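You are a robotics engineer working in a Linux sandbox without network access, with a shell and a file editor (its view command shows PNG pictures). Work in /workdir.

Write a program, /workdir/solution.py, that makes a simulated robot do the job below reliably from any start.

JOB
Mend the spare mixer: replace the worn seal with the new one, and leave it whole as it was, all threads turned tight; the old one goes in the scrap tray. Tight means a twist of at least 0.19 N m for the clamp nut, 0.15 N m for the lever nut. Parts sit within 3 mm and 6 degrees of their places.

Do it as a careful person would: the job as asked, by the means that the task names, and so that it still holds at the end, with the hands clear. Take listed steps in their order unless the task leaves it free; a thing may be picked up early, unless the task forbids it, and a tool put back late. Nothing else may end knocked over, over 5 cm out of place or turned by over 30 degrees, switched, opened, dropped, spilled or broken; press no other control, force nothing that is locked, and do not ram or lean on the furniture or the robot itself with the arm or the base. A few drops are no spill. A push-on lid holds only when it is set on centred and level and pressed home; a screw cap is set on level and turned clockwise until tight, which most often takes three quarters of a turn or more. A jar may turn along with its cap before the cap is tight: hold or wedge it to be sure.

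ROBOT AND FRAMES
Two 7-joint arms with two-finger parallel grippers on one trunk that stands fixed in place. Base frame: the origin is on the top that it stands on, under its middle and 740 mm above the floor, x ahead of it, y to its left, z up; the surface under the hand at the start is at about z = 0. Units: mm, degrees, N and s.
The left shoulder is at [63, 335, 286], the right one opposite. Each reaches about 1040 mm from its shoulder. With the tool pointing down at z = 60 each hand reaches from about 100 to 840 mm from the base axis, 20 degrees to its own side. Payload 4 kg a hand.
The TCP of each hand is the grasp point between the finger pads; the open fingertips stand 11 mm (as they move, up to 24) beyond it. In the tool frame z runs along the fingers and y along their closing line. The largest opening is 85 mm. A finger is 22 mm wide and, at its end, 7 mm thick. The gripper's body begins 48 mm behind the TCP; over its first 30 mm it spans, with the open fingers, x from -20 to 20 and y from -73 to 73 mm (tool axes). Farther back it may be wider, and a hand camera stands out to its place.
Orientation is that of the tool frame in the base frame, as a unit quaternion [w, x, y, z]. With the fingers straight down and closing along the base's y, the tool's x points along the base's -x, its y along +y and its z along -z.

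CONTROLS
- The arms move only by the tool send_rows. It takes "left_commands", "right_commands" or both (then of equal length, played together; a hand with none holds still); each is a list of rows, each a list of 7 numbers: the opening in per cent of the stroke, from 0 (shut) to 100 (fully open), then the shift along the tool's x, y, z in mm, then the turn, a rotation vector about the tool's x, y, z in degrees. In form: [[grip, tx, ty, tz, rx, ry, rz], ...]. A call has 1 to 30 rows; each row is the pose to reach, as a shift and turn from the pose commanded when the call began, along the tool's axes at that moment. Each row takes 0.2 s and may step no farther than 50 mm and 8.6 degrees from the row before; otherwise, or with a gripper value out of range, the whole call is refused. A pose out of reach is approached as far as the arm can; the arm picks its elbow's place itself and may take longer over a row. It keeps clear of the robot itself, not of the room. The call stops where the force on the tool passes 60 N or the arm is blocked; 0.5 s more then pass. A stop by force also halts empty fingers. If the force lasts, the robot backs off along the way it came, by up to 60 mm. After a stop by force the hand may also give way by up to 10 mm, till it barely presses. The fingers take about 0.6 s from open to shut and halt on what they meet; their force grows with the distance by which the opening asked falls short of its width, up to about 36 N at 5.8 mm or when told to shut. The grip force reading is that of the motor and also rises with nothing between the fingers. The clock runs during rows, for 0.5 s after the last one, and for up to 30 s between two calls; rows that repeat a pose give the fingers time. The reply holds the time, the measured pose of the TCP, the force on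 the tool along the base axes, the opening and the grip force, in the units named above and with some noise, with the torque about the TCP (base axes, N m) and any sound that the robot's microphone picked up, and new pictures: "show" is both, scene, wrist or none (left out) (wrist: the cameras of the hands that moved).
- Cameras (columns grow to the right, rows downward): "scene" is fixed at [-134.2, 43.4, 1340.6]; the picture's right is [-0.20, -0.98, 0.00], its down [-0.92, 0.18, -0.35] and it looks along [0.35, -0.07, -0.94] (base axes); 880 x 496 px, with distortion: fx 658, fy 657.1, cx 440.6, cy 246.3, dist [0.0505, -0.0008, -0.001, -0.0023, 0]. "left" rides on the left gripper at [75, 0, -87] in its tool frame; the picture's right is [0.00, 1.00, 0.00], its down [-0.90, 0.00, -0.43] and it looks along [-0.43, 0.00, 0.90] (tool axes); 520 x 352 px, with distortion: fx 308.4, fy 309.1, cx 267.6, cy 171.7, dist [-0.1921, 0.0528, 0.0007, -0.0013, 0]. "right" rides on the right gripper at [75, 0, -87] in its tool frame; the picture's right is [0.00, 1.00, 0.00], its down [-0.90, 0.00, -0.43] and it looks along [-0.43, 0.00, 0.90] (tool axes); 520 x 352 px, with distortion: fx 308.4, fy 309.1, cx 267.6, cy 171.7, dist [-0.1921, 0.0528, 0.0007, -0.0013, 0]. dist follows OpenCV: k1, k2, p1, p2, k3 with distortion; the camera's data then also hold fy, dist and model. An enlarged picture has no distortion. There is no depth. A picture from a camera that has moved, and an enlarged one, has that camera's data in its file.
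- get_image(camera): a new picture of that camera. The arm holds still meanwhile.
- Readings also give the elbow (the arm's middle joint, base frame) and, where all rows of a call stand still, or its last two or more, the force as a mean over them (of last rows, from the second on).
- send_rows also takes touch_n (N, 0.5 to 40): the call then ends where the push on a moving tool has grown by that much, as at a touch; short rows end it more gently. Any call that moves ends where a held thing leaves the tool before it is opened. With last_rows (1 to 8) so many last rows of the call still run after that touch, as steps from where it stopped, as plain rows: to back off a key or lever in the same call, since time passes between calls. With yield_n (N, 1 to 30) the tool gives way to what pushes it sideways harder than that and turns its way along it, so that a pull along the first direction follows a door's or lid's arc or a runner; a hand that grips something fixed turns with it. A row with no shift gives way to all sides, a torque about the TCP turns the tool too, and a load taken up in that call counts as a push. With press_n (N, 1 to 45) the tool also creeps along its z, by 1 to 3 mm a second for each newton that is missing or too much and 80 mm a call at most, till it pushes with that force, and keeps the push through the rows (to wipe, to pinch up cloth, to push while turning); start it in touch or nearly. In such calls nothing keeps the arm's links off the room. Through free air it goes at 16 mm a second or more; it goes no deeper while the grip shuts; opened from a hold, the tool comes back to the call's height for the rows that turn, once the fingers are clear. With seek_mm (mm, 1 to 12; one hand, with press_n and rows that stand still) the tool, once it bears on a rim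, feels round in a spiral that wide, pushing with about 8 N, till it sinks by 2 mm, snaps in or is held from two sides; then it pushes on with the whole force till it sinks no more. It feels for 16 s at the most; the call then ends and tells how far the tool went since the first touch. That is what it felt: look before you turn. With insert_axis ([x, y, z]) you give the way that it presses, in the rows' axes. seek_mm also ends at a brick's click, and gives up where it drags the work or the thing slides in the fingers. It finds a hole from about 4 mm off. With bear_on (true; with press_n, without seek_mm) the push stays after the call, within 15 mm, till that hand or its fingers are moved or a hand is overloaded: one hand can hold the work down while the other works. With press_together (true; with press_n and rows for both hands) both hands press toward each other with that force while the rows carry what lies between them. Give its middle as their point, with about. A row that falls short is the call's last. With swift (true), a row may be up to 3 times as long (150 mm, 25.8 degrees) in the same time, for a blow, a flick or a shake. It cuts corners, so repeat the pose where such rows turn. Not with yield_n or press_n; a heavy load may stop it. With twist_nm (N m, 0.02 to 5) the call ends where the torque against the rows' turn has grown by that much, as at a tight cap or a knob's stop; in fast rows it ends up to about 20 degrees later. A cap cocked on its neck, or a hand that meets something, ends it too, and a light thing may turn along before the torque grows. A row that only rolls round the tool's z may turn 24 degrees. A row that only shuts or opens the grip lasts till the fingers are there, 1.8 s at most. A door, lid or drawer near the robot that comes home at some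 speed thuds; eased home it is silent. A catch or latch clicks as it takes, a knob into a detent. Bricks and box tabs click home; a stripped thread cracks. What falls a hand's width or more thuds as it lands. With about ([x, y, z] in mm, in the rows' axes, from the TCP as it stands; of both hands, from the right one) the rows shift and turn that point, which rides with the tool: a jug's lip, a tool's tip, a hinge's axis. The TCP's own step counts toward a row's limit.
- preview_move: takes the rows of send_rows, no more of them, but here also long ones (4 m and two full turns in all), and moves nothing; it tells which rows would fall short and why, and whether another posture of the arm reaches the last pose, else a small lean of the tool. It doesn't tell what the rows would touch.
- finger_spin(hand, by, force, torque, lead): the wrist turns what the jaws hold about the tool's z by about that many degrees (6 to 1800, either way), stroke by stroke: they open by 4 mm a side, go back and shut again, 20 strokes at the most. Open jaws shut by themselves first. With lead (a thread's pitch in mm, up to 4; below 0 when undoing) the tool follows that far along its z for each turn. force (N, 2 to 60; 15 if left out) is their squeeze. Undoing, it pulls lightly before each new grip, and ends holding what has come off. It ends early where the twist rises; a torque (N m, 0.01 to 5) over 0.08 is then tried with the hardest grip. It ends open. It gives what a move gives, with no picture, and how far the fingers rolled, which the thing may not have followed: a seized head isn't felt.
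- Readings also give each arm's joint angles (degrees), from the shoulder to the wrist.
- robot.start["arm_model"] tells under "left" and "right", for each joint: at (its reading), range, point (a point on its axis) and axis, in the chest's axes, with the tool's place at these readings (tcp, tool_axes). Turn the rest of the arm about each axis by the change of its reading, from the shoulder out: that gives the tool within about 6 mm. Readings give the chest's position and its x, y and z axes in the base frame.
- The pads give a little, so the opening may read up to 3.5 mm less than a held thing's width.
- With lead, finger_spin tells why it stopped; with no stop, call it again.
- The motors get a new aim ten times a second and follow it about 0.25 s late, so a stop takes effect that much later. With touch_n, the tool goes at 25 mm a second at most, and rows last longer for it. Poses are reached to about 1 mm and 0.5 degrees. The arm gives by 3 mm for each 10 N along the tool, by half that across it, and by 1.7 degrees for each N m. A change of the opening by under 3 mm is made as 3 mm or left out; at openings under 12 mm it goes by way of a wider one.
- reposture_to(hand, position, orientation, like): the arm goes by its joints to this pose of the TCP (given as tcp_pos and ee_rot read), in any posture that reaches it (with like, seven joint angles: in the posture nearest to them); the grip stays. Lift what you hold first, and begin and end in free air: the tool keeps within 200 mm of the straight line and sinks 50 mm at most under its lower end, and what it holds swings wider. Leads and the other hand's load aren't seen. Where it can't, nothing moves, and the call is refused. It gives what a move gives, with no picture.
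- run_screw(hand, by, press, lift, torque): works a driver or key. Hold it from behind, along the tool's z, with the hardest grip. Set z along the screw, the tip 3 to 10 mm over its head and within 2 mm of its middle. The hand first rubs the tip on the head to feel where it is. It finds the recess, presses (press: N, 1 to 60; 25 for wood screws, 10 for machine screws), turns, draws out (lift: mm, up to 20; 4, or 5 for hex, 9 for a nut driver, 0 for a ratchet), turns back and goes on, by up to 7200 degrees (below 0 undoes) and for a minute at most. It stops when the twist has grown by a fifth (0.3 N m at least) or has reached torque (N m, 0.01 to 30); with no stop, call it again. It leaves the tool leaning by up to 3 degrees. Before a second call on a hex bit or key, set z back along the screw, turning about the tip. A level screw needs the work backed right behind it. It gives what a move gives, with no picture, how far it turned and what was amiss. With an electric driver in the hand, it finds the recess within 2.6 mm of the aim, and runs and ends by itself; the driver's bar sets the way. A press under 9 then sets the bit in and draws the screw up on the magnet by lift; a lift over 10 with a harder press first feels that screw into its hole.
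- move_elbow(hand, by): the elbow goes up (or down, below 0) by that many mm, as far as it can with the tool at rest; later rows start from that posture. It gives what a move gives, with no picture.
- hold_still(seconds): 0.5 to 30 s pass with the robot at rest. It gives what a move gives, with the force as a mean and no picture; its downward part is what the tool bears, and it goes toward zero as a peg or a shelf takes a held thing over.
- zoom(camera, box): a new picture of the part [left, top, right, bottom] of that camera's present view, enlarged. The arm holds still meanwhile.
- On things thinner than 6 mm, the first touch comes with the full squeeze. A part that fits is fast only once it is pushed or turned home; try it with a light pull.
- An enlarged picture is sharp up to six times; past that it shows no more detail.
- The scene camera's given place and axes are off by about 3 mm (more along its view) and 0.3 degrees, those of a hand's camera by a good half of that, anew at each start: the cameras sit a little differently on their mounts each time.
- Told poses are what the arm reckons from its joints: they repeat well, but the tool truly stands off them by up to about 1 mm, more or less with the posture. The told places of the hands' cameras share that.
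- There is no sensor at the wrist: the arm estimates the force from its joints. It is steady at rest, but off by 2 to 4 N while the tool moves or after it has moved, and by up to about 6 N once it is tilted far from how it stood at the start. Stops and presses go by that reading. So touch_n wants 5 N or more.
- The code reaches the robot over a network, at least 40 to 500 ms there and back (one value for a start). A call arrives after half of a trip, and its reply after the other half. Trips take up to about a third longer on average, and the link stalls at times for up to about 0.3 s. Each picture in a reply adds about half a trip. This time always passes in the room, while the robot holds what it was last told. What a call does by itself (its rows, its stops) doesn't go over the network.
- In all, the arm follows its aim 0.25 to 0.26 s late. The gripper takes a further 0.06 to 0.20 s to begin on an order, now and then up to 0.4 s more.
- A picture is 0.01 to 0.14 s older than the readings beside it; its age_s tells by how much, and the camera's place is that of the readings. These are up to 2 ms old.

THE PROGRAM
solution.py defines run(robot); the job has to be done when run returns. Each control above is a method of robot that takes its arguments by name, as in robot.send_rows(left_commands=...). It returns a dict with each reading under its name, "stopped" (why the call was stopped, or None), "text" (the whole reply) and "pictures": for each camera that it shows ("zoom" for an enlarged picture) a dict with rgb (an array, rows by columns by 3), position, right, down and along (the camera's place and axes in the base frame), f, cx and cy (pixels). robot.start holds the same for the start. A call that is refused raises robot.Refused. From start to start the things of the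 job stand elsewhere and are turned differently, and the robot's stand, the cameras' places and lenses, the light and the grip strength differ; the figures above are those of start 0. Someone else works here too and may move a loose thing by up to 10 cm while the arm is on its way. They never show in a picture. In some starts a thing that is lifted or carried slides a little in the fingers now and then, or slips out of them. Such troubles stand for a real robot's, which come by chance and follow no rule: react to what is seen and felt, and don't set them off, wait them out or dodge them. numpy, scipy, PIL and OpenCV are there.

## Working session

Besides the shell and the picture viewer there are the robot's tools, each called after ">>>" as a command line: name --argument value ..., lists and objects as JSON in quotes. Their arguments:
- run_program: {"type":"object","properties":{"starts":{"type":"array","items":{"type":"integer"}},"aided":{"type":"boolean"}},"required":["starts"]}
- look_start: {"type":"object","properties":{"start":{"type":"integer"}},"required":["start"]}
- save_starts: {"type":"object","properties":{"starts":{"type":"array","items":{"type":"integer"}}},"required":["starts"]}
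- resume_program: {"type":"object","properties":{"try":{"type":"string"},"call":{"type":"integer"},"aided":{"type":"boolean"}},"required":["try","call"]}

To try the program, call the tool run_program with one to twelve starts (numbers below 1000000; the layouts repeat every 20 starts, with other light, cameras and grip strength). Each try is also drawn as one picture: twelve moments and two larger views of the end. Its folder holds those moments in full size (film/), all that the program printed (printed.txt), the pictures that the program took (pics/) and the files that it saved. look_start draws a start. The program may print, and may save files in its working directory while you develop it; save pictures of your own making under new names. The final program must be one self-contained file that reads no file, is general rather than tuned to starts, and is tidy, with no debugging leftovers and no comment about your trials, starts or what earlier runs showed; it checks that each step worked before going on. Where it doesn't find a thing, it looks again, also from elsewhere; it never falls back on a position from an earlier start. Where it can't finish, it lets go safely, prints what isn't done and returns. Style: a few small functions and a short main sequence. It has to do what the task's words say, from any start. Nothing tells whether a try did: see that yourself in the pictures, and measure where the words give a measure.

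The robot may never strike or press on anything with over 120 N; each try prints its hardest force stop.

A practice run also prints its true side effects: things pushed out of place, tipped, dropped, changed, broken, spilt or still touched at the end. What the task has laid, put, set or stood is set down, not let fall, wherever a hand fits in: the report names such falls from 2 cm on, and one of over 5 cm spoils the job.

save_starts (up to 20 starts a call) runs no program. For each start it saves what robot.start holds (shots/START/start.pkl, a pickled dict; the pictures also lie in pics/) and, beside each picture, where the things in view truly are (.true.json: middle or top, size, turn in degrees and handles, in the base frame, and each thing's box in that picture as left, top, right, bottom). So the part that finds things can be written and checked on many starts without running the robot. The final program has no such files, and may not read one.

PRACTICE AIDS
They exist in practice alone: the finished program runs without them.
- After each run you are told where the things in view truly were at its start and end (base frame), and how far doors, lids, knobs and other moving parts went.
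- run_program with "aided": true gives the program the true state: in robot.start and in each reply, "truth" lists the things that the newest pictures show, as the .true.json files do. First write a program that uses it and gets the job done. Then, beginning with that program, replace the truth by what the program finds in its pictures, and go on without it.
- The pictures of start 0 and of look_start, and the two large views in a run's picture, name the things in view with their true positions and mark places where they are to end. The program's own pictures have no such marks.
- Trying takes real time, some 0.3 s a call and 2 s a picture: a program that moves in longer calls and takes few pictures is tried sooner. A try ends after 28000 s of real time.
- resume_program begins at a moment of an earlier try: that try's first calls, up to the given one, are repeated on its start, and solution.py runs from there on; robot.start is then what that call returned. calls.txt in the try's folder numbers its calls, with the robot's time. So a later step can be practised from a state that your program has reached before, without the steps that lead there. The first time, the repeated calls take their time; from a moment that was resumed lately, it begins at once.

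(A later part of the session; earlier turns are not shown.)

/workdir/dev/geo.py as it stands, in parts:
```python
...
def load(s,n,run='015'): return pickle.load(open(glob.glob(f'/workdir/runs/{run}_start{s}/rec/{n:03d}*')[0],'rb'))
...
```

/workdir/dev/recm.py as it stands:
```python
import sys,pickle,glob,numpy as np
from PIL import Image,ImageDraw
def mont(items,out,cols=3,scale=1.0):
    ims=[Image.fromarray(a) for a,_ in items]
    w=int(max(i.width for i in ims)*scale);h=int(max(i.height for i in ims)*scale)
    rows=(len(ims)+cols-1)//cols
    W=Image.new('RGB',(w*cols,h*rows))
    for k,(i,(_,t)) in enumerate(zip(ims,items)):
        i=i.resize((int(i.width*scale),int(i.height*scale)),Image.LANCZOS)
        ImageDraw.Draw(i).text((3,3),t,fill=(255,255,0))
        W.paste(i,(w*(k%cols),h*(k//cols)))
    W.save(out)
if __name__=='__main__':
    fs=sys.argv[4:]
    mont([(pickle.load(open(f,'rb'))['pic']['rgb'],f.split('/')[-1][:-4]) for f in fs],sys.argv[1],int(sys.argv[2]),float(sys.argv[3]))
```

>>> run_program --starts '[60,61,62,63,64,66,68,70,74,75,76,77]' --aided true

```text
start 60: the program ran to its end; ended at 324 s after 132 calls; force stops 0; side effects: mixer cover was dropped, not set down; mixer nut was dropped, not set down; mixer lever was dropped, not set down; picture: runs/021_start60/film.png
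truly, at the start (base frame, mm): new seal middle [215.0, 46.0, 22.0], turned -119.0 degrees; mixer lever middle [246.0, -120.0, 162.0], turned -90.0 degrees; chrome cover middle [279.0, -120.0, 111.0], turned -90.0 degrees; lever nut middle [279.0, -120.0, 174.0], turned -90.0 degrees; scrap tray top [349.0, 111.0, 4.0], turned -105.0 degrees; yellow plum jar middle [289.0, -380.0, 35.0], turned -90.0 degrees; glass lid middle [309.0, -290.0, 7.0], turned -90.0 degrees; spare mixer leaflet middle [538.0, -109.0, 133.0], turned -91.0 degrees; glass lid middle [219.0, -295.0, 7.0], turned -90.0 degrees; cherry jar middle [199.0, -385.0, 35.0], turned -90.0 degrees; scrap tray middle [349.0, 111.0, 13.0], turned -105.0 degrees
truly, at the end (base frame, mm): new seal middle [177.0, 55.0, 9.0], turned -90.0 degrees; mixer cartridge middle [296.0, -120.0, 137.0], turned -59.0 degrees; thrust ring middle [296.0, -120.0, 136.0], turned -41.0 degrees; mixer lever middle [332.0, 107.0, 22.0], turned -91.0 degrees; clamp nut middle [188.0, 114.0, 22.0], turned 171.0 degrees; chrome cover middle [234.0, -13.0, 27.0], turned -80.0 degrees; lever nut middle [364.0, 26.0, 8.0], turned 133.0 degrees; worn seal middle [280.0, -120.0, 90.0], turned -90.0 degrees; scrap tray top [349.0, 111.0, 4.0], turned -105.0 degrees; spare mixer leaflet middle [538.0, -109.0, 133.0], turned -91.0 degrees; glass lid middle [309.0, -290.0, 7.0], turned -90.0 degrees; glass lid middle [219.0, -295.0, 7.0], turned -90.0 degrees; seal stand middle [211.0, 46.0, 9.0], turned 62.0 degrees; yellow plum jar middle [289.0, -380.0, 35.0], turned -90.0 degrees; preserving rack middle [289.0, -640.0, 15.0], turned -90.0 degrees; yellow plum jar middle [284.0, -470.0, 35.0], turned -90.0 degrees

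start 61: the program ran to its end; ended at 272 s after 103 calls; force stops 0; side effects: mixer nut is still touched; picture: runs/021_start61/film.png
truly, at the start (base frame, mm): new seal middle [146.0, 138.0, 22.0], turned -58.0 degrees; mixer lever middle [246.0, -20.0, 162.0], turned -90.0 degrees; chrome cover middle [279.0, -20.0, 111.0], turned -90.0 degrees; lever nut middle [279.0, -20.0, 174.0], turned -90.0 degrees; scrap tray top [363.0, 148.0, 4.0], turned -79.0 degrees; spare mixer leaflet middle [550.0, -24.0, 133.0], turned -90.0 degrees; glass lid middle [309.0, -190.0, 7.0], turned -90.0 degrees; yellow plum jar middle [289.0, -280.0, 35.0], turned -90.0 degrees
truly, at the end (base frame, mm): new seal middle [146.0, 138.0, 22.0], turned -58.0 degrees; mixer cartridge middle [278.0, -20.0, 135.0], turned -90.0 degrees; thrust ring middle [278.0, -20.0, 133.0], turned -85.0 degrees; mixer lever middle [251.0, 178.0, 15.0], turned -72.0 degrees; clamp nut middle [278.0, -19.0, 120.0], turned -174.0 degrees; chrome cover middle [615.0, 544.0, 28.0], turned 15.0 degrees; lever nut middle [338.0, 294.0, 13.0], turned 178.0 degrees; glass lid middle [309.0, -190.0, 7.0], turned -90.0 degrees; glass lid middle [219.0, -195.0, 7.0], turned -90.0 degrees; scrap tray middle [366.0, 149.0, 13.0], turned -78.0 degrees; seal stand middle [146.0, 138.0, 9.0], turned 122.0 degrees; spare mixer leaflet middle [550.0, -24.0, 133.0], turned -90.0 degrees; yellow plum jar middle [289.0, -280.0, 35.0], turned -90.0 degrees; cherry jar middle [199.0, -285.0, 35.0], turned -90.0 degrees; glass lid middle [379.0, -280.0, 7.0], turned -90.0 degrees; yellow plum jar middle [284.0, -370.0, 35.0], turned -90.0 degrees
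FAILED <run_path>.Trouble: the fingers did not get the clamp nut

start 62: the program ran to its end; ended at 148 s after 56 calls; force stops 0; side effects: none; picture: runs/021_start62/film.png
truly, at the start (base frame, mm): new seal middle [217.0, 153.0, 22.0], turned -83.0 degrees; mixer lever middle [296.0, -20.0, 162.0], turned -90.0 degrees; chrome cover middle [329.0, -20.0, 111.0], turned -90.0 degrees; lever nut middle [329.0, -20.0, 174.0], turned -90.0 degrees; scrap tray top [393.0, 211.0, 4.0], turned -68.0 degrees; glass lid middle [359.0, -190.0, 7.0], turned -90.0 degrees; yellow plum jar middle [339.0, -280.0, 35.0], turned -90.0 degrees; glass lid middle [269.0, -195.0, 7.0], turned -90.0 degrees; spare mixer leaflet middle [585.0, 7.0, 133.0], turned -89.0 degrees; cherry jar middle [249.0, -285.0, 35.0], turned -90.0 degrees; glass lid middle [429.0, -280.0, 7.0], turned -90.0 degrees; yellow plum jar middle [334.0, -370.0, 35.0], turned -90.0 degrees
truly, at the end (base frame, mm): new seal middle [217.0, 153.0, 22.0], turned -83.0 degrees; mixer cartridge middle [328.0, -19.0, 135.0], turned -87.0 degrees; mixer lever middle [295.0, -21.0, 161.0], turned -87.0 degrees; chrome cover middle [329.0, -20.0, 111.0], turned -90.0 degrees; lever nut middle [316.0, -2.0, 174.0], turned 125.0 degrees; scrap tray top [393.0, 211.0, 4.0], turned -68.0 degrees; spare mixer leaflet middle [585.0, 7.0, 133.0], turned -89.0 degrees; seal stand middle [217.0, 153.0, 9.0], turned 97.0 degrees; glass lid middle [359.0, -190.0, 7.0], turned -90.0 degrees; glass lid middle [269.0, -195.0, 7.0], turned -90.0 degrees; scrap tray middle [393.0, 211.0, 13.0], turned -68.0 degrees; preserving rack middle [339.0, -540.0, 15.0], turned -90.0 degrees; yellow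 plum jar middle [339.0, -280.0, 35.0], turned -90.0 degrees; cherry jar middle [249.0, -285.0, 35.0], turned -90.0 degrees; glass lid middle [429.0, -280.0, 7.0], turned -90.0 degrees; preserving leaflet middle [596.0, -540.0, 133.0], turned -90.0 degrees

start 63: the program ran to its end; ended at 223 s after 90 calls; force stops 0; side effects: none; picture: runs/021_start63/film.png
truly, at the start (base frame, mm): new seal middle [156.0, 6.0, 22.0], turned -71.0 degrees; mixer lever middle [246.0, -120.0, 162.0], turned -90.0 degrees; chrome cover middle [279.0, -120.0, 111.0], turned -90.0 degrees; lever nut middle [279.0, -120.0, 174.0], turned -90.0 degrees; scrap tray top [345.0, 117.0, 4.0], turned -87.0 degrees; spare mixer leaflet middle [540.0, -127.0, 133.0], turned -88.0 degrees; scrap tray middle [345.0, 117.0, 13.0], turned -87.0 degrees; yellow plum jar middle [289.0, -380.0, 35.0], turned -90.0 degrees; glass lid middle [309.0, -290.0, 7.0], turned -90.0 degrees; glass lid middle [219.0, -295.0, 7.0], turned -90.0 degrees; cherry jar middle [199.0, -385.0, 35.0], turned -90.0 degrees
truly, at the end (base frame, mm): new seal middle [156.0, 6.0, 22.0], turned -71.0 degrees; mixer lever middle [328.0, -1.0, 10.0], turned 64.0 degrees; clamp nut middle [279.0, -120.0, 110.0], turned -90.0 degrees; chrome cover middle [279.0, -100.0, 161.0], turned -8.0 degrees; lever nut middle [266.0, 35.0, 8.0], turned 131.0 degrees; spare mixer leaflet middle [540.0, -127.0, 133.0], turned -88.0 degrees; seal stand middle [156.0, 6.0, 9.0], turned 109.0 degrees; glass lid middle [309.0, -290.0, 7.0], turned -90.0 degrees; glass lid middle [219.0, -295.0, 7.0], turned -90.0 degrees; scrap tray middle [345.0, 120.0, 13.0], turned -87.0 degrees; preserving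 rack middle [289.0, -640.0, 15.0], turned -90.0 degrees; yellow plum jar middle [284.0, -470.0, 35.0], turned -90.0 degrees; preserving leaflet middle [546.0, -640.0, 133.0], turned -90.0 degrees; yellow plum jar middle [289.0, -380.0, 35.0], turned -90.0 degrees; cherry jar middle [194.0, -475.0, 35.0], turned -90.0 degrees; cherry jar middle [199.0, -385.0, 35.0], turned -90.0 degrees

start 64: the program ran to its end; ended at 269 s after 119 calls; force stops 0; side effects: mixer lever was dropped, not set down; mixer cover was dropped, not set down; mixer nut was dropped, not set down; picture: runs/021_start64/film.png
truly, at the start (base frame, mm): new seal middle [122.0, -16.0, 22.0], turned -109.0 degrees; mixer lever middle [246.0, -120.0, 162.0], turned -90.0 degrees; chrome cover middle [279.0, -120.0, 111.0], turned -90.0 degrees; lever nut middle [279.0, -120.0, 174.0], turned -90.0 degrees; scrap tray top [348.0, 2.0, 4.0], turned -11.0 degrees; spare mixer leaflet middle [536.0, -22.0, 133.0], turned -91.0 degrees; yellow plum jar middle [289.0, -380.0, 35.0], turned -90.0 degrees; scrap tray middle [348.0, 2.0, 13.0], turned -11.0 degrees; cherry jar middle [199.0, -385.0, 35.0], turned -90.0 degrees; yellow plum jar middle [284.0, -470.0, 35.0], turned -90.0 degrees; glass lid middle [309.0, -290.0, 7.0], turned -90.0 degrees; glass lid middle [379.0, -380.0, 7.0], turned -90.0 degrees; glass lid middle [219.0, -295.0, 7.0], turned -90.0 degrees
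truly, at the end (base frame, mm): new seal middle [119.0, -16.0, 22.0], turned -110.0 degrees; mixer cartridge middle [240.0, 81.0, 17.0], turned 51.0 degrees; thrust ring middle [172.0, -87.0, 4.0], turned 74.0 degrees; mixer lever middle [364.0, 71.0, 29.0], turned -60.0 degrees; clamp nut middle [97.0, -253.0, 22.0], turned -44.0 degrees; chrome cover middle [304.0, -31.0, 61.0], turned -25.0 degrees; lever nut middle [255.0, 97.0, 13.0], turned -80.0 degrees; worn seal middle [279.0, -120.0, 90.0], turned -92.0 degrees; scrap tray top [348.0, 2.0, 4.0], turned -11.0 degrees; glass lid middle [219.0, -295.0, 7.0], turned -90.0 degrees; cherry jar middle [199.0, -385.0, 35.0], turned -90.0 degrees; yellow plum jar middle [289.0, -380.0, 35.0], turned -90.0 degrees; glass lid middle [309.0, -290.0, 7.0], turned -90.0 degrees; cherry jar middle [194.0, -475.0, 35.0], turned -90.0 degrees; seal stand middle [117.0, -15.0, 9.0], turned 69.0 degrees; preserving rack middle [289.0, -640.0, 15.0], turned -90.0 degrees
FAILED <run_path>.Trouble: the left arm did not get there: it fell short

start 66: the program ran to its end; ended at 151 s after 56 calls; force stops 0; side effects: none; picture: runs/021_start66/film.png
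truly, at the start (base frame, mm): new seal middle [302.0, 83.0, 22.0], turned -97.0 degrees; mixer lever middle [296.0, -70.0, 162.0], turned -90.0 degrees; chrome cover middle [329.0, -70.0, 111.0], turned -90.0 degrees; lever nut middle [329.0, -70.0, 174.0], turned -90.0 degrees; scrap tray top [413.0, 168.0, 4.0], turned -94.0 degrees; yellow plum jar middle [339.0, -330.0, 35.0], turned -90.0 degrees; glass lid middle [359.0, -240.0, 7.0], turned -90.0 degrees; glass lid middle [269.0, -245.0, 7.0], turned -90.0 degrees; cherry jar middle [249.0, -335.0, 35.0], turned -90.0 degrees; spare mixer leaflet middle [597.0, -98.0, 133.0], turned -90.0 degrees
truly, at the end (base frame, mm): new seal middle [302.0, 83.0, 22.0], turned -97.0 degrees; mixer lever middle [295.0, -71.0, 161.0], turned -88.0 degrees; chrome cover middle [329.0, -70.0, 111.0], turned -90.0 degrees; lever nut middle [328.0, -69.0, 180.0], turned 122.0 degrees; scrap tray top [413.0, 168.0, 4.0], turned -94.0 degrees; seal stand middle [302.0, 83.0, 9.0], turned 83.0 degrees; glass lid middle [359.0, -240.0, 7.0], turned -90.0 degrees; spare mixer leaflet middle [597.0, -98.0, 133.0], turned -90.0 degrees; glass lid middle [269.0, -245.0, 7.0], turned -90.0 degrees; yellow plum jar middle [339.0, -330.0, 35.0], turned -90.0 degrees; preserving rack middle [339.0, -590.0, 15.0], turned -90.0 degrees; cherry jar middle [249.0, -335.0, 35.0], turned -90.0 degrees; scrap tray middle [413.0, 168.0, 13.0], turned -94.0 degrees; cherry jar middle [244.0, -425.0, 35.0], turned -90.0 degrees; yellow plum jar middle [334.0, -420.0, 35.0], turned -90.0 degrees; glass lid middle [429.0, -330.0, 7.0], turned -90.0 degrees

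start 68: the program ran to its end; ended at 191 s after 90 calls; force stops 0; side effects: none; picture: runs/021_start68/film.png
truly, at the start (base frame, mm): new seal middle [166.0, 46.0, 22.0], turned -108.0 degrees; mixer lever middle [196.0, -120.0, 162.0], turned -90.0 degrees; chrome cover middle [229.0, -120.0, 111.0], turned -90.0 degrees; lever nut middle [229.0, -120.0, 174.0], turned -90.0 degrees; scrap tray top [297.0, 126.0, 4.0], turned -97.0 degrees; spare mixer leaflet middle [493.0, -100.0, 133.0], turned -88.0 degrees; scrap tray middle [297.0, 126.0, 13.0], turned -97.0 degrees; glass lid middle [259.0, -290.0, 7.0], turned -90.0 degrees; yellow plum jar middle [239.0, -380.0, 35.0], turned -90.0 degrees; seal stand middle [166.0, 46.0, 9.0], turned 72.0 degrees; glass lid middle [169.0, -295.0, 7.0], turned -90.0 degrees; glass lid middle [329.0, -380.0, 7.0], turned -90.0 degrees; cherry jar middle [149.0, -385.0, 35.0], turned -90.0 degrees
truly, at the end (base frame, mm): new seal middle [166.0, 46.0, 22.0], turned -108.0 degrees; mixer cartridge middle [229.0, -121.0, 135.0], turned -87.0 degrees; thrust ring middle [229.0, -121.0, 133.0], turned -87.0 degrees; mixer lever middle [376.0, -5.0, 17.0], turned -73.0 degrees; clamp nut middle [229.0, -120.0, 110.0], turned -90.0 degrees; chrome cover middle [229.0, -120.0, 112.0], turned -18.0 degrees; lever nut middle [264.0, 92.0, 12.0], turned 97.0 degrees; scrap tray top [297.0, 130.0, 4.0], turned -96.0 degrees; spare mixer leaflet middle [494.0, -100.0, 133.0], turned -88.0 degrees; glass lid middle [259.0, -290.0, 7.0], turned -90.0 degrees; seal stand middle [166.0, 46.0, 9.0], turned 72.0 degrees; glass lid middle [169.0, -295.0, 7.0], turned -90.0 degrees; preserving leaflet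 middle [496.0, -640.0, 133.0], turned -90.0 degrees; yellow plum jar middle [239.0, -380.0, 35.0], turned -90.0 degrees; preserving rack middle [239.0, -640.0, 15.0], turned -90.0 degrees; yellow plum jar middle [234.0, -470.0, 35.0], turned -90.0 degrees

start 70: the program ran to its end; ended at 326 s after 165 calls; force stops 0; side effects: mixer nut was dropped, not set down; mixer lever was dropped, not set down; mixer cover was dropped, not set down; mixer cartridge was dropped, not set down; picture: runs/021_start70/film.png
truly, at the start (base frame, mm): new seal middle [253.0, -171.0, 22.0], turned -67.0 degrees; mixer lever middle [346.0, -220.0, 162.0], turned -90.0 degrees; chrome cover middle [379.0, -220.0, 111.0], turned -90.0 degrees; lever nut middle [379.0, -220.0, 174.0], turned -90.0 degrees; scrap tray top [449.0, -43.0, 4.0], turned -102.0 degrees; yellow plum jar middle [389.0, -480.0, 35.0], turned -90.0 degrees; scrap tray middle [449.0, -43.0, 13.0], turned -102.0 degrees; yellow plum jar middle [384.0, -570.0, 35.0], turned -90.0 degrees; cherry jar middle [299.0, -485.0, 35.0], turned -90.0 degrees; spare mixer leaflet middle [641.0, -236.0, 133.0], turned -93.0 degrees; glass lid middle [479.0, -480.0, 7.0], turned -90.0 degrees; glass lid middle [409.0, -390.0, 7.0], turned -90.0 degrees; cherry jar middle [294.0, -575.0, 35.0], turned -90.0 degrees; glass lid middle [474.0, -575.0, 7.0], turned -90.0 degrees; glass lid middle [319.0, -395.0, 7.0], turned -90.0 degrees; seal stand middle [253.0, -171.0, 9.0], turned 113.0 degrees
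truly, at the end (base frame, mm): new seal middle [253.0, -171.0, 22.0], turned -67.0 degrees; mixer cartridge middle [52.0, -83.0, 18.0], turned -6.0 degrees; thrust ring middle [239.0, -134.0, 9.0], turned -48.0 degrees; mixer lever middle [329.0, -58.0, 10.0], turned 138.0 degrees; clamp nut middle [449.0, 29.0, 36.0], turned -127.0 degrees; chrome cover middle [382.0, 35.0, 35.0], turned -39.0 degrees; lever nut middle [283.0, -2.0, 8.0], turned 119.0 degrees; worn seal middle [379.0, -220.0, 90.0], turned -91.0 degrees; scrap tray top [459.0, -8.0, 4.0], turned -105.0 degrees; seal stand middle [253.0, -171.0, 9.0], turned 113.0 degrees; spare mixer leaflet middle [641.0, -236.0, 133.0], turned -93.0 degrees; glass lid middle [409.0, -390.0, 7.0], turned -90.0 degrees; glass lid middle [319.0, -395.0, 7.0], turned -90.0 degrees; cherry jar middle [294.0, -575.0, 35.0], turned -90.0 degrees; yellow plum jar middle [384.0, -570.0, 35.0], turned -90.0 degrees; cherry jar middle [299.0, -485.0, 35.0], turned -90.0 degrees

start 74: the program ran to its end; ended at 257 s after 114 calls; force stops 0; side effects: mixer nut is still touched; picture: runs/021_start74/film.png
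truly, at the start (base frame, mm): new seal middle [303.0, 46.0, 22.0], turned -127.0 degrees; mixer lever middle [346.0, -70.0, 162.0], turned -90.0 degrees; chrome cover middle [379.0, -70.0, 111.0], turned -90.0 degrees; lever nut middle [379.0, -70.0, 174.0], turned -90.0 degrees; scrap tray top [461.0, 96.0, 4.0], turned -97.0 degrees; glass lid middle [319.0, -245.0, 7.0], turned -90.0 degrees; glass lid middle [409.0, -240.0, 7.0], turned -90.0 degrees; yellow plum jar middle [389.0, -330.0, 35.0], turned -90.0 degrees; cherry jar middle [299.0, -335.0, 35.0], turned -90.0 degrees; spare mixer leaflet middle [646.0, -127.0, 133.0], turned -91.0 degrees; seal stand middle [303.0, 46.0, 9.0], turned 53.0 degrees; scrap tray middle [461.0, 96.0, 13.0], turned -97.0 degrees; glass lid middle [479.0, -330.0, 7.0], turned -90.0 degrees
truly, at the end (base frame, mm): new seal middle [303.0, 46.0, 22.0], turned -127.0 degrees; mixer cartridge middle [380.0, -69.0, 135.0], turned -90.0 degrees; thrust ring middle [380.0, -69.0, 133.0], turned -89.0 degrees; mixer lever middle [312.0, 159.0, 15.0], turned -84.0 degrees; clamp nut middle [379.0, -70.0, 114.0], turned 93.0 degrees; chrome cover middle [243.0, -15.0, 35.0], turned -83.0 degrees; lever nut middle [369.0, 24.0, 8.0], turned 109.0 degrees; scrap tray top [461.0, 96.0, 4.0], turned -97.0 degrees; seal stand middle [303.0, 46.0, 9.0], turned 53.0 degrees; glass lid middle [409.0, -240.0, 7.0], turned -90.0 degrees; glass lid middle [319.0, -245.0, 7.0], turned -90.0 degrees; scrap tray middle [461.0, 96.0, 13.0], turned -97.0 degrees; yellow plum jar middle [389.0, -330.0, 35.0], turned -90.0 degrees; cherry jar middle [299.0, -335.0, 35.0], turned -90.0 degrees; spare mixer leaflet middle [646.0, -127.0, 133.0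], turned -91.0 degrees; glass lid middle [479.0, -330.0, 7.0], turned -90.0 degrees
FAILED <run_path>.Trouble: the left arm did not get there: it fell short

start 75: the program ran to its end; ended at 250 s after 107 calls; force stops 0; side effects: mixer nut is still touched; picture: runs/021_start75/film.png
truly, at the start (base frame, mm): new seal middle [280.0, 62.0, 22.0], turned -126.0 degrees; mixer lever middle [346.0, -120.0, 162.0], turned -90.0 degrees; chrome cover middle [379.0, -120.0, 111.0], turned -90.0 degrees; lever nut middle [379.0, -120.0, 174.0], turned -90.0 degrees; scrap tray top [441.0, 117.0, 4.0], turned -108.0 degrees; scrap tray middle [441.0, 117.0, 13.0], turned -108.0 degrees; seal stand middle [280.0, 62.0, 9.0], turned 54.0 degrees; glass lid middle [319.0, -295.0, 7.0], turned -90.0 degrees; glass lid middle [409.0, -290.0, 7.0], turned -90.0 degrees; cherry jar middle [299.0, -385.0, 35.0], turned -90.0 degrees; yellow plum jar middle [389.0, -380.0, 35.0], turned -90.0 degrees; spare mixer leaflet middle [639.0, -133.0, 133.0], turned -89.0 degrees
truly, at the end (base frame, mm): new seal middle [278.0, 63.0, 22.0], turned -128.0 degrees; mixer cartridge middle [382.0, -116.0, 136.0], turned -88.0 degrees; thrust ring middle [382.0, -116.0, 134.0], turned -87.0 degrees; mixer lever middle [308.0, 109.0, 15.0], turned -92.0 degrees; clamp nut middle [382.0, -115.0, 121.0], turned 61.0 degrees; chrome cover middle [47.0, 173.0, 35.0], turned -133.0 degrees; lever nut middle [364.0, 61.0, 8.0], turned -165.0 degrees; scrap tray top [442.0, 117.0, 4.0], turned -108.0 degrees; glass lid middle [409.0, -290.0, 7.0], turned -90.0 degrees; glass lid middle [319.0, -295.0, 7.0], turned -90.0 degrees; seal stand middle [280.0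, 62.0, 9.0], turned 54.0 degrees; spare mixer leaflet middle [639.0, -133.0, 133.0], turned -89.0 degrees; scrap tray middle [442.0, 117.0, 13.0], turned -108.0 degrees; yellow plum jar middle [389.0, -380.0, 35.0], turned -90.0 degrees; cherry jar middle [299.0, -385.0, 35.0], turned -90.0 degrees; glass lid middle [479.0, -380.0, 7.0], turned -90.0 degrees
FAILED <run_path>.Trouble: the fingers did not get the clamp nut

start 76: the program ran to its end; ended at 310 s after 136 calls; force stops 0; side effects: mixer cover was dropped, not set down; mixer nut was dropped, not set down; mixer lever was dropped, not set down; picture: runs/021_start76/film.png
truly, at the start (base frame, mm): new seal middle [243.0, 73.0, 22.0], turned -56.0 degrees; mixer lever middle [346.0, -20.0, 162.0], turned -90.0 degrees; chrome cover middle [379.0, -20.0, 111.0], turned -90.0 degrees; lever nut middle [379.0, -20.0, 174.0], turned -90.0 degrees; scrap tray top [438.0, 214.0, 4.0], turned -73.0 degrees; yellow plum jar middle [389.0, -280.0, 35.0], turned -90.0 degrees; glass lid middle [319.0, -195.0, 7.0], turned -90.0 degrees; cherry jar middle [299.0, -285.0, 35.0], turned -90.0 degrees; glass lid middle [409.0, -190.0, 7.0], turned -90.0 degrees; yellow plum jar middle [384.0, -370.0, 35.0], turned -90.0 degrees; glass lid middle [479.0, -280.0, 7.0], turned -90.0 degrees; scrap tray middle [438.0, 214.0, 13.0], turned -73.0 degrees; cherry jar middle [294.0, -375.0, 35.0], turned -90.0 degrees; spare mixer leaflet middle [637.0, -20.0, 133.0], turned -92.0 degrees; seal stand middle [243.0, 73.0, 9.0], turned 124.0 degrees
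truly, at the end (base frame, mm): new seal middle [243.0, 73.0, 22.0], turned -56.0 degrees; mixer cartridge middle [378.0, -21.0, 135.0], turned -89.0 degrees; thrust ring middle [378.0, -21.0, 133.0], turned -87.0 degrees; mixer lever middle [311.0, 228.0, 15.0], turned -124.0 degrees; chrome cover middle [273.0, 32.0, 27.0], turned -51.0 degrees; lever nut middle [341.0, 153.0, 13.0], turned 166.0 degrees; worn seal middle [379.0, -21.0, 90.0], turned -90.0 degrees; scrap tray top [438.0, 214.0, 4.0], turned -73.0 degrees; spare mixer leaflet middle [637.0, -20.0, 133.0], turned -92.0 degrees; seal stand middle [243.0, 73.0, 9.0], turned 124.0 degrees; glass lid middle [409.0, -190.0, 7.0], turned -90.0 degrees; glass lid middle [319.0, -195.0, 7.0], turned -90.0 degrees; yellow plum jar middle [389.0, -280.0, 35.0], turned -90.0 degrees; scrap tray middle [438.0, 214.0, 13.0], turned -73.0 degrees; cherry jar middle [299.0, -285.0, 35.0], turned -90.0 degrees; preserving rack middle [389.0, -540.0, 15.0], turned -90.0 degrees

start 77: the program ran to its end; ended at 262 s after 112 calls; force stops 0; side effects: mixer nut was dropped, not set down; mixer cover was dropped, not set down; mixer lever was dropped, not set down; picture: runs/021_start77/film.png
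truly, at the start (base frame, mm): new seal middle [117.0, 22.0, 22.0], turned -115.0 degrees; mixer lever middle [246.0, -20.0, 162.0], turned -90.0 degrees; chrome cover middle [279.0, -20.0, 111.0], turned -90.0 degrees; lever nut middle [279.0, -20.0, 174.0], turned -90.0 degrees; scrap tray top [349.0, 108.0, 4.0], turned -122.0 degrees; spare mixer leaflet middle [546.0, -20.0, 133.0], turned -90.0 degrees; glass lid middle [309.0, -190.0, 7.0], turned -90.0 degrees; yellow plum jar middle [289.0, -280.0, 35.0], turned -90.0 degrees; glass lid middle [219.0, -195.0, 7.0], turned -90.0 degrees; glass lid middle [379.0, -280.0, 7.0], turned -90.0 degrees; scrap tray middle [349.0, 108.0, 13.0], turned -122.0 degrees; cherry jar middle [199.0, -285.0, 35.0], turned -90.0 degrees; yellow plum jar middle [284.0, -370.0, 35.0], turned -90.0 degrees
truly, at the end (base frame, mm): new seal middle [116.0, 22.0, 22.0], turned -115.0 degrees; mixer cartridge middle [238.0, 240.0, 18.0], turned 19.0 degrees; thrust ring middle [272.0, 137.0, 4.0], turned -130.0 degrees; mixer lever middle [461.0, 330.0, 15.0], turned 78.0 degrees; clamp nut middle [147.0, 236.0, 22.0], turned -25.0 degrees; chrome cover middle [288.0, 244.0, 35.0], turned 72.0 degrees; lever nut middle [84.0, 81.0, 8.0], turned 8.0 degrees; worn seal middle [278.0, -20.0, 90.0], turned -90.0 degrees; scrap tray top [352.0, 112.0, 4.0], turned -124.0 degrees; scrap tray middle [352.0, 112.0, 13.0], turned -124.0 degrees; glass lid middle [309.0, -190.0, 7.0], turned -90.0 degrees; seal stand middle [116.0, 22.0, 9.0], turned 65.0 degrees; spare mixer leaflet middle [546.0, -20.0, 133.0], turned -90.0 degrees; glass lid middle [219.0, -195.0, 7.0], turned -90.0 degrees; yellow plum jar middle [289.0, -280.0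, 35.0], turned -90.0 degrees; preserving rack middle [289.0, -540.0, 15.0], turned -90.0 degrees
```

```bash
cd /workdir; grep -H "^DROP" runs/021*/log.txt | sed 's/runs\/021_start//; s/\/log.txt:DROP//; s/ \+/ /g' | sort -k2,3 | cut -c1-150; for s in 61 74 75 64; do echo $s; grep -B5 "^FAILED" runs/021_start$s/log.txt | cut -c1-230; done
```

```text
60 cartridge from [ 280.9 -118.8 116.2] to [ 296. -120. 137.] moved 15 offaxis 16 tilt 20 yaw -59.0 [90.0, 185.0] seen True
70 cartridge from [266.6 -16.9 116.1] to [ 52. -83. 18.] moved 225 offaxis 354 tilt 90 yaw -6.0 [-7.0, 42.0] seen True
76 cartridge from [378.3 -21.8 117.5] to [378. -21. 135.] moved 1 offaxis 1 tilt 0 yaw -89.0 [93.0, 176.0] seen True
77 cartridge from [278.3 -21.8 117.9] to [238. 240. 18.] moved 265 offaxis 264 tilt 90 yaw 19.0 [-7.0, 42.0] seen True
60 clamp nut from [341.9 69.7 192.9] to [188. 114. 22.] moved 160 offaxis 251 tilt 91 yaw 171.0 [0.0, 45.0] seen True
64 clamp nut from [ 275.8 -119.5 194. ] to [ 97. -253. 22.] moved 223 offaxis 225 tilt 91 yaw -44.0 [-11.0, 55.0] seen True
70 clamp nut from [439.2 -39.9 192. ] to [449. 29. 36.] moved 70 offaxis 258 tilt 180 yaw -127.0 [4.0, 68.0] seen True
76 clamp nut from [382.8 106.7 192.5] to [367. 613. 22.] moved 507 offaxis 634 tilt 91 yaw -131.0 [-11.0, 55.0] seen True
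77 clamp nut from [308.6 173.7 191.9] to [147. 236. 22.] moved 173 offaxis 288 tilt 91 yaw -25.0 [0.0, 45.0] seen True
60 cover from [324.9 42.9 192. ] to [234. -13. 27.] moved 107 offaxis 117 tilt 90 yaw -80.0 [-7.0, 62.0] seen True
61 cover from [418.9 257.9 192. ] to [615. 544. 28.] moved 347 offaxis 657 tilt 90 yaw 15.0 [-4.0, 59.0] seen True
63 cover from [291.6 -54.9 191.9] to [ 279. -100. 161.] moved 47 offaxis 20 tilt 30 yaw -8.0 [116.0, 207.0] seen True
64 cover from [311.5 6.7 191.5] to [304. -31. 61.] moved 38 offaxis 92 tilt 0 yaw -25.0 [26.0, 96.0] seen True
68 cover from [243. -91.3 191.7] to [ 229. -120. 112.] moved 32 offaxis 1 tilt 0 yaw -18.0 [77.0, 147.0] seen True
70 cover from [379.7 70.2 191.7] to [382. 35. 35.] moved 35 offaxis 254 tilt 0 yaw -39.0 [0.0, 70.0] seen True
74 cover from [387.8 58.5 191.6] to [243. -15. 35.] moved 162 offaxis 146 tilt 180 yaw -83.0 [0.0, 70.0] seen True
75 cover from [372.4 174.3 192.9] to [ 47. 173. 35.] moved 325 offaxis 442 tilt 180 yaw -133.0 [0.0, 70.0] seen True
76 cover from [379.5 208.1 192.3] to [273. 32. 27.] moved 206 offaxis 119 tilt 90 yaw -51.0 [-11.0, 65.0] seen True
77 cover from [294. 75.9 191.6] to [286. 244. 35.] moved 168 offaxis 265 tilt 180 yaw 72.0 [0.0, 70.0] seen True
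60 lever from [396.3 134.9 192.6] to [332. 107. 22.] moved 70 offaxis 233 tilt 3 yaw -91.0 [4.0, 40.0] seen True
61 lever from [313.2 77.7 191.3] to [251. 178. 15.] moved 118 offaxis 200 tilt 0 yaw -72.0 [0.0, 30.0] seen True
63 lever from [361.1 71.2 193.1] to [328. -1. 10.] moved 79 offaxis 128 tilt 174 yaw 64.0 [-10.0, 30.0] seen True
64 lever from [300.7 139.8 191.8] to [364. 71. 29.] moved 93 offaxis 209 tilt 90 yaw -60.0 [-3.0, 61.0] seen True
68 lever from [314.1 59.6 192. ] to [376. -5. 17.] moved 90 offaxis 187 tilt 90 yaw -73.0 [-11.0, 46.0] seen True
70 lever from [ 374.8 -117.9 192.4] to [327. -57. 10.] moved 77 offaxis 170 tilt 174 yaw 136.0 [-10.0, 30.0] seen True
74 lever from [339.3 159.4 130.4] to [312. 159. 15.] moved 27 offaxis 238 tilt 0 yaw -84.0 [0.0, 30.0] seen True
75 lever from [365.7 125.4 193.3] to [308. 109. 15.] moved 60 offaxis 239 tilt 0 yaw -92.0 [0.0, 30.0] seen True
76 lever from [380.1 248.8 192.4] to [316. 227. 15.] moved 68 offaxis 256 tilt 0 yaw -127.0 [0.0, 30.0] seen True
77 lever from [359.7 259.9 190.8] to [461. 330. 15.] moved 123 offaxis 395 tilt 0 yaw 78.0 [0.0, 30.0] seen True
60 lever nut from [348.2 38.9 191.6] to [340. 24. 8.] moved 17 offaxis 156 tilt 0 yaw 128.0 [0.0, 15.0] seen True
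61 lever nut from [305.5 72.5 191.3] to [338. 294. 13.] moved 224 offaxis 320 tilt 90 yaw 178.0 [-3.0, 29.0] seen True
62 lever nut from [329.1 -18.9 192. ] to [316. -2. 174.] moved 21 offaxis 21 tilt 4 yaw 125.0 [166.0, 183.0] seen True
63 lever nut from [260.7 -13.8 191.8] to [266. 35. 8.] moved 49 offaxis 155 tilt 0 yaw 131.0 [0.0, 15.0] seen True
64 lever nut from [229.9 40.5 191.3] to [220. 47. 13.] moved 12 offaxis 176 tilt 90 yaw 92.0 [0.0, 26.0] seen True
66 lever nut from [327.7 -69.7 191.8] to [328. -69. 180.] moved 1 offaxis 1 tilt 0 yaw 122.0 [173.0, 188.0] seen True
68 lever nut from [342.6 112.9 191.4] to [263. 90. 12.] moved 83 offaxis 214 tilt 0 yaw 95.0 [4.0, 19.0] seen True
70 lever nut from [310. -69.7 193.1] to [308. -67. 8.] moved 3 offaxis 168 tilt 0 yaw 82.0 [0.0, 15.0] seen True
74 lever nut from [366.1 71. 191.7] to [369. 24. 8.] moved 47 offaxis 94 tilt 0 yaw 109.0 [0.0, 15.0] seen True
75 lever nut from [364.3 -17.6 191.6] to [345. 86. 8.] moved 105 offaxis 208 tilt 180 yaw -129.0 [0.0, 15.0] seen True
76 lever nut from [339.5 140.1 191.1] to [341. 153. 13.] moved 13 offaxis 178 tilt 90 yaw 166.0 [-3.0, 29.0] seen True
77 lever nut from [296.9 41.8 191.2] to [84. 81. 8.] moved 216 offaxis 220 tilt 180 yaw 8.0 [0.0, 15.0] seen True
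70 worn seal from [ 379.3 -219.5 117.6] to [ 379. -220. 90.] moved 1 offaxis 1 tilt 0 yaw -91.0 [86.0, 93.0] seen True
61
[97] t=261.5 unscrew l {'touch_n': 7} p=[277.7, -21.7, 142.2] F=[-0.4, -2.1, -0.4] Mz=0.13 w=49.7 gf=30.1 j=[105, 48, 80, 108, -51, 70, -66] STOP stopped in row 2 (left hand): the force on the tool changed by as much as was asked;
[98] t=264.8 unscrew l  p=[278.4, -18.2, 141.3] F=[-0.3, -0.1, 1.2] Mz=-0.03 w=58.0 gf=0.1 j=[22, 37, -54, 106, 37, 56, 26] 
[99] t=268.4 unscrew l  p=[277.8, -21.3, 141.7] F=[-0.7, -0.9, 1.9] Mz=-0.1 w=49.7 gf=31.1 j=[106, 48, 80, 108, -51, 70, -67] 
[100] t=269.7 unscrew l {'touch_n': 7} p=[277.6, -19.9, 147.7] F=[-0.8, 2.0, 0.7] Mz=-0.11 w=49.7 gf=30.6 j=[105, 48, 80, 108, -50, 71, -67] 
[101] t=270.8 close_on l  p=[277.8, -20.0, 147.7] F=[-0.8, 2.0, 0.7] Mz=-0.11 w=49.7 gf=30.7 j=[105, 48, 80, 108, -50, 71, -67] 
FAILED Traceback (most recent call last):
74
[108] t=244.7 unscrew l  p=[379.8, -67.5, 142.2] F=[-0.6, 0.4, 0.7] Mz=0.04 w=58.8 gf=0.0 j=[20, 49, -57, 86, 43, 68, 35] 
[109] t=248.1 unscrew l  p=[377.3, -71.9, 142.3] F=[-5.9, -4.7, 2.0] Mz=-0.02 w=43.2 gf=41.7 j=[89, 56, 77, 89, -56, 80, -67] 
[110] t=249.5 unscrew l {'touch_n': 7} p=[378.9, -70.1, 147.3] F=[-2.8, -1.5, -2.4] Mz=-0.1 w=43.2 gf=41.7 j=[89, 56, 77, 88, -55, 80, -67] STOP stopped in row 2 (left hand): the force on the tool changed by as much as was asked; 
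[111] t=252.6 unscrew l  p=[379.2, -67.1, 140.9] F=[0.0, -0.6, -0.8] Mz=0.05 w=58.8 gf=0.0 j=[21, 49, -56, 86, 43, 68, 35] 
[112] t=256.5 unscrew l  p=[367.6, -88.1, 140.7] F=[-10.0, -28.7, 1.8] Mz=-1.03 w=42.4 gf=40.2 j=[90, 56, 76, 87, -56, 80, -66] 
FAILED Traceback (most recent call last):
75
[101] t=240.4 unscrew l  p=[377.1, -122.8, 141.1] F=[-5.3, -5.7, 0.1] Mz=-0.02 w=48.7 gf=37.1 j=[87, 55, 68, 80, -52, 78, -78] 
[102] t=243.6 unscrew l  p=[381.5, -115.0, 141.0] F=[0.6, -0.2, 0.6] Mz=0.03 w=58.3 gf=0.1 j=[24, 57, -65, 77, 51, 76, 29] 
[103] t=247.0 unscrew l  p=[378.4, -120.6, 142.8] F=[-3.0, -2.9, 1.0] Mz=-0.04 w=49.9 gf=36.5 j=[86, 55, 68, 79, -51, 78, -78] 
[104] t=248.1 unscrew l {'touch_n': 7} p=[379.8, -118.7, 148.1] F=[-1.3, -2.3, -2.0] Mz=-0.16 w=49.9 gf=36.5 j=[86, 55, 68, 79, -50, 79, -79] 
[105] t=249.0 close_on l  p=[379.9, -118.7, 147.9] F=[-1.4, -3.0, -1.3] Mz=-0.16 w=49.9 gf=36.6 j=[86, 55, 68, 79, -50, 79, -79] 
FAILED Traceback (most recent call last):
64
[114] t=262.8 _run l  p=[276.0, -119.2, 300.0] F=[-0.9, -0.4, -0.7] Mz=-0.21 w=85.3 gf=0.0 j=[36, 34, -51, 72, 26, 84, -85] 
[115] t=265.4 run r hold_still{'seconds': 2} p=[299.9, -619.9, 380.2] F=[-1.4, 0.4, 0.9] Mz=-0.03 w=85.3 gf=0.0 j=[-48, 8, 2, 83, 0, 87, 0] 
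DROP clamp nut from [ 275.8 -119.5  194. ] to [  97. -253.   22.] moved 223 offaxis 225 tilt 91 yaw -44.0 [-11.0, 55.0] seen True
[117] t=268.5 _run l  p=[114.9, -238.9, 299.8] F=[-0.5, -0.3, -0.2] Mz=0.03 w=85.3 gf=0.1 j=[62, 49, -63, 52, 43, 97, -30] 
   >> left hand out of reach, approached as far as the arm can: row 11 (row 11: the arm would meet the other arm; short by 5.0 mm and 2.0 degrees)
FAILED Traceback (most recent call last):
```

```bash
cd /workdir && for s in 61 74 75; do echo $s; grep CAL runs/021_start$s/log.txt; sed -n '/== take_off clamp nut/,/FAILED/p' runs/021_start$s/log.txt | cut -c1-135 | sed 's/unscrew l//' | head -18; done
```

```text
61
  CAL left [277.9 -20.4] [-2.3 -0.5  0.5]
== take_off clamp nut t=196.7 call=75
[76] t=200.6 travel l  p=[277.8, -20.1, 202.4] F=[-0.2, -1.9, 1.8] Mz=0.01 w=85.3 gf=0.1 j=[72, 20, 20, 102, -8, 58, 9] 
[77] t=201.8 inspect l  p=[278.0, -20.3, 217.1] F=[0.2, -0.2, -0.4] Mz=-0.04 w=85.3 gf=0.0 j=[72, 19, 20, 100, -7, 60, 8] 
   >> 2.22 times; it has an f, cx and cy of its own
  FIND 78 inspect clamp nut [0.55, 0.54, 0.47] [276.9 -18.9  76.  179.8   0.    0. ] err=[-2.1  1.1 -2. ] -0.2 tilt=0.0 0.2s
[79] t=204.4 take_off l  p=[278.1, -19.8, 217.2] F=[0.1, -0.6, -0.4] Mz=0.07 w=58.0 gf=0.1 j=[35, 22, -30, 99, 12, 61, 50] 
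[80] t=206.7 take_off l  p=[277.9, -21.1, 136.3] F=[-0.4, -0.9, -0.2] Mz=-0.09 w=58.0 gf=0.0 j=[38, 29, -27, 106, 17, 48, 45] 
[81] t=210.5   p=[279.9, -18.6, 137.8] F=[3.7, 3.2, 2.3] Mz=0.0 w=43.2 gf=30.6 j=[105, 49, 80, 109, -52, 70, -65] 
[82] t=213.7   p=[277.5, -21.2, 136.6] F=[-1.3, -0.3, 1.2] Mz=-0.03 w=57.7 gf=0.0 j=[22, 37, -54, 106, 37, 55, 27] 
[83] t=217.3   p=[280.2, -17.9, 138.1] F=[6.1, 3.1, -1.1] Mz=-0.14 w=43.2 gf=31.3 j=[104, 49, 80, 109, -52, 70, -65] 
[84] t=220.7   p=[276.2, -21.9, 138.0] F=[-0.5, -1.2, -0.3] Mz=-0.07 w=57.7 gf=0.1 j=[22, 37, -54, 106, 37, 55, 26] 
[85] t=224.3   p=[281.2, -16.8, 139.6] F=[6.9, 10.8, 2.4] Mz=-0.11 w=43.2 gf=31.0 j=[105, 48, 80, 109, -51, 70, -65] 
[86] t=227.7   p=[275.4, -23.0, 138.3] F=[-0.1, -0.7, 1.4] Mz=-0.01 w=57.7 gf=0.0 j=[22, 37, -54, 106, 37, 55, 27] 
[87] t=231.3   p=[280.4, -17.5, 139.8] F=[7.3, 6.7, -0.6] Mz=-0.12 w=43.2 gf=30.7 j=[105, 48, 80, 109, -52, 70, -65] 
[88] t=234.5   p=[275.2, -23.1, 139.5] F=[0.2, -0.7, 0.6] Mz=0.07 w=57.7 gf=0.1 j=[22, 37, -54, 106, 37, 55, 26] 
[89] t=237.9   p=[281.1, -16.7, 140.5] F=[8.2, 9.6, -0.2] Mz=0.06 w=43.2 gf=28.5 j=[105, 48, 80, 109, -51, 70, -66] 
[90] t=241.3   p=[275.3, -23.8, 139.9] F=[-1.2, -1.3, -0.3] Mz=0.09 w=57.7 gf=0.0 j=[22, 37, -54, 106, 37, 55, 26] 
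[91] t=244.7   p=[281.5, -15.8, 141.1] F=[10.6, 11.5, -0.6] Mz=0.0 w=49.9 gf=30.7 j=[105, 48, 81, 109, -51, 70, -66] 
74
  CAL left [378.6 -69.6] [-2.8 -0.4 -1.2]
== take_off clamp nut t=197.9 call=91
[92] t=200.1 travel l  p=[379.3, -68.9, 202.0] F=[-1.4, -1.2, -0.2] Mz=0.14 w=85.2 gf=0.1 j=[81, 40, 54, 83, -33, 73, 27] 
[93] t=201.2 inspect l  p=[378.5, -69.1, 217.0] F=[-0.5, 0.4, 0.1] Mz=-0.08 w=85.2 gf=0.1 j=[82, 39, 55, 82, -32, 75, 26] 
   >> 2.21 times; it has an f, cx and cy of its own
  FIND 94 inspect clamp nut [0.61, 0.61, 0.47] [ 377.4  -68.1   76.  -180.4    0.     0. ] err=[-1.6  1.9 -2. ] -0.4 tilt=0.0 0.2s
[95] t=203.1 take_off l  p=[379.1, -69.9, 217.3] F=[-0.8, -0.6, 2.9] Mz=0.05 w=58.3 gf=0.1 j=[52, 31, 1, 80, 0, 68, 69] 
[96] t=205.1 take_off l  p=[377.4, -69.7, 135.8] F=[-1.3, -1.1, 0.4] Mz=0.13 w=58.3 gf=0.0 j=[51, 36, 0, 87, 0, 55, 68] 
[97] t=208.7   p=[378.0, -70.7, 136.6] F=[-0.5, -1.3, -2.6] Mz=0.14 w=43.2 gf=41.1 j=[89, 57, 77, 89, -56, 79, -66] 
[98] t=212.2   p=[379.3, -68.7, 138.1] F=[1.2, -2.0, 1.0] Mz=-0.05 w=58.3 gf=0.1 j=[21, 49, -56, 86, 42, 67, 35] 
[99] t=215.6   p=[377.7, -70.9, 137.8] F=[0.8, -2.7, 1.7] Mz=0.08 w=43.2 gf=41.6 j=[89, 56, 77, 89, -57, 79, -66] 
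[100] t=218.9   p=[379.0, -68.8, 138.4] F=[-0.5, -0.5, 2.5] Mz=0.0 w=58.3 gf=0.1 j=[21, 49, -56, 86, 43, 67, 35] 
[101] t=222.4   p=[377.8, -71.4, 138.6] F=[-2.8, -1.5, 0.1] Mz=0.0 w=43.2 gf=41.2 j=[89, 56, 77, 89, -56, 79, -66] 
[102] t=225.5   p=[379.5, -68.5, 138.9] F=[0.4, 0.9, 2.4] Mz=0.11 w=58.8 gf=0.1 j=[21, 49, -56, 86, 43, 67, 35] 
[103] t=228.8   p=[377.6, -71.7, 139.3] F=[-1.6, -1.3, 1.1] Mz=-0.01 w=43.2 gf=41.4 j=[89, 56, 77, 89, -56, 79, -67] 
[104] t=231.9   p=[379.5, -67.4, 138.9] F=[1.0, -0.3, 0.7] Mz=0.11 w=58.8 gf=0.0 j=[20, 49, -56, 86, 43, 67, 35] 
[105] t=235.3   p=[377.4, -71.9, 140.1] F=[-1.7, -1.2, -2.2] Mz=0.02 w=43.2 gf=41.8 j=[89, 56, 77, 89, -56, 79, -66] 
[106] t=238.4   p=[380.1, -67.9, 140.2] F=[-0.8, 0.3, 2.9] Mz=0.1 w=58.8 gf=0.0 j=[20, 49, -56, 85, 43, 68, 35] 
[107] t=241.8   p=[377.0, -72.6, 140.9] F=[-3.2, -3.5, -5.0] Mz=0.02 w=43.2 gf=42.1 j=[89, 56, 77, 89, -56, 79, -66] 
75
  CAL left [ 379.2 -118.9] [-0.1  0.3 -0.4]
== take_off clamp nut t=195.3 call=85
[86] t=198.8 travel l  p=[379.5, -118.8, 202.6] F=[0.0, 0.8, -1.0] Mz=-0.06 w=85.3 gf=0.0 j=[77, 42, 44, 73, -29, 75, 22] 
[87] t=199.8 inspect l  p=[379.6, -119.2, 216.5] F=[-0.9, 0.7, 0.2] Mz=-0.11 w=85.3 gf=0.1 j=[77, 41, 44, 72, -28, 77, 21] 
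   >> 2.21 times; it has an f, cx and cy of its own
  FIND 88 inspect clamp nut [0.59, 0.59, 0.58] [ 378.2 -117.4   76.4  181.     0.     0. ] err=[-0.8  2.6 -1.6] 1.0 tilt=0.0 0.2s
[89] t=201.9 take_off l  p=[379.4, -118.9, 217.0] F=[-0.4, 2.0, -0.1] Mz=-0.02 w=58.3 gf=0.1 j=[51, 37, -6, 70, 4, 72, 61] 
[90] t=204.0 take_off l  p=[378.6, -119.1, 136.7] F=[-0.9, 1.4, -0.6] Mz=-0.02 w=58.3 gf=0.0 j=[50, 41, -6, 78, 5, 60, 60] 
[91] t=207.7   p=[378.6, -120.1, 138.0] F=[-0.9, 0.6, 2.5] Mz=-0.02 w=43.2 gf=35.9 j=[86, 55, 67, 80, -52, 77, -78] 
[92] t=211.1   p=[379.7, -118.7, 136.5] F=[-1.0, 0.5, -0.1] Mz=-0.01 w=58.3 gf=0.1 j=[24, 58, -65, 77, 52, 76, 28] 
[93] t=214.5   p=[378.4, -120.7, 138.2] F=[-3.9, 0.9, -1.1] Mz=0.0 w=43.2 gf=36.4 j=[87, 55, 68, 80, -52, 77, -78] 
[94] t=217.7   p=[380.8, -117.4, 138.3] F=[-0.5, 0.6, -0.2] Mz=0.06 w=58.3 gf=0.0 j=[24, 58, -65, 77, 52, 76, 29] 
[95] t=220.9   p=[378.2, -121.1, 139.0] F=[-2.1, -1.9, -0.4] Mz=0.07 w=48.4 gf=36.5 j=[87, 55, 68, 80, -52, 77, -79] 
[96] t=224.1   p=[379.4, -117.5, 138.3] F=[-0.2, -0.4, -0.5] Mz=0.02 w=57.7 gf=0.0 j=[24, 57, -65, 77, 52, 76, 29] 
[97] t=227.5   p=[378.0, -121.4, 139.3] F=[-1.7, -1.8, -0.1] Mz=-0.08 w=48.1 gf=35.7 j=[87, 55, 68, 80, -51, 77, -79] 
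[98] t=230.7   p=[380.3, -117.4, 139.4] F=[-1.0, 0.4, -0.5] Mz=0.03 w=58.3 gf=0.0 j=[24, 57, -65, 77, 51, 76, 29] 
[99] t=234.0   p=[377.6, -122.1, 140.2] F=[-1.9, -2.4, 1.0] Mz=-0.03 w=47.6 gf=35.4 j=[87, 55, 68, 80, -51, 77, -79] 
[100] t=237.2   p=[380.5, -116.2, 140.4] F=[-0.5, 0.1, 0.9] Mz=-0.14 w=58.0 gf=0.0 j=[24, 57, -65, 77, 52, 76, 29] 
[101] t=240.4   p=[377.1, -122.8, 141.1] F=[-5.3, -5.7, 0.1] Mz=-0.02 w=48.7 gf=37.1 j=[87, 55, 68, 80, -52, 78, -78] 
```

```bash
cd /workdir && cat > dev/drops.py <<'E'
from ev import *
NAMES={'lever': 'mixer lever', 'cover': 'chrome cover', 'cartridge': 'mixer cartridge'}
def drops(part=None,tag=None,runs='021'):
    for f in sorted(glob.glob(f'/workdir/runs/{runs}*/rec/d*.pkl')):
        d=pickle.load(open(f,'rb'))
        if (part and d['part'] not in part) or (tag and d['tag']!=tag): continue
        d['id']=f.split('/')[-3][-2:]+'/'+f[-7:-4];d['t']=d['truth'][NAMES.get(d['part'],d['part'])]
        yield d
if __name__=='__main__':
    it=[(d['pic']['rgb'][:,84:436],f"{d['id']} {d['part']} {d['t']['tilt']}") for d in drops(tag='zoom') if d['t']['tilt']>2 or d['part'] in('cartridge',)]
    mont(it,'/tmp/m.png',6,0.74)
E
cd dev; python3 drops.py
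```

```text
(no output)
```

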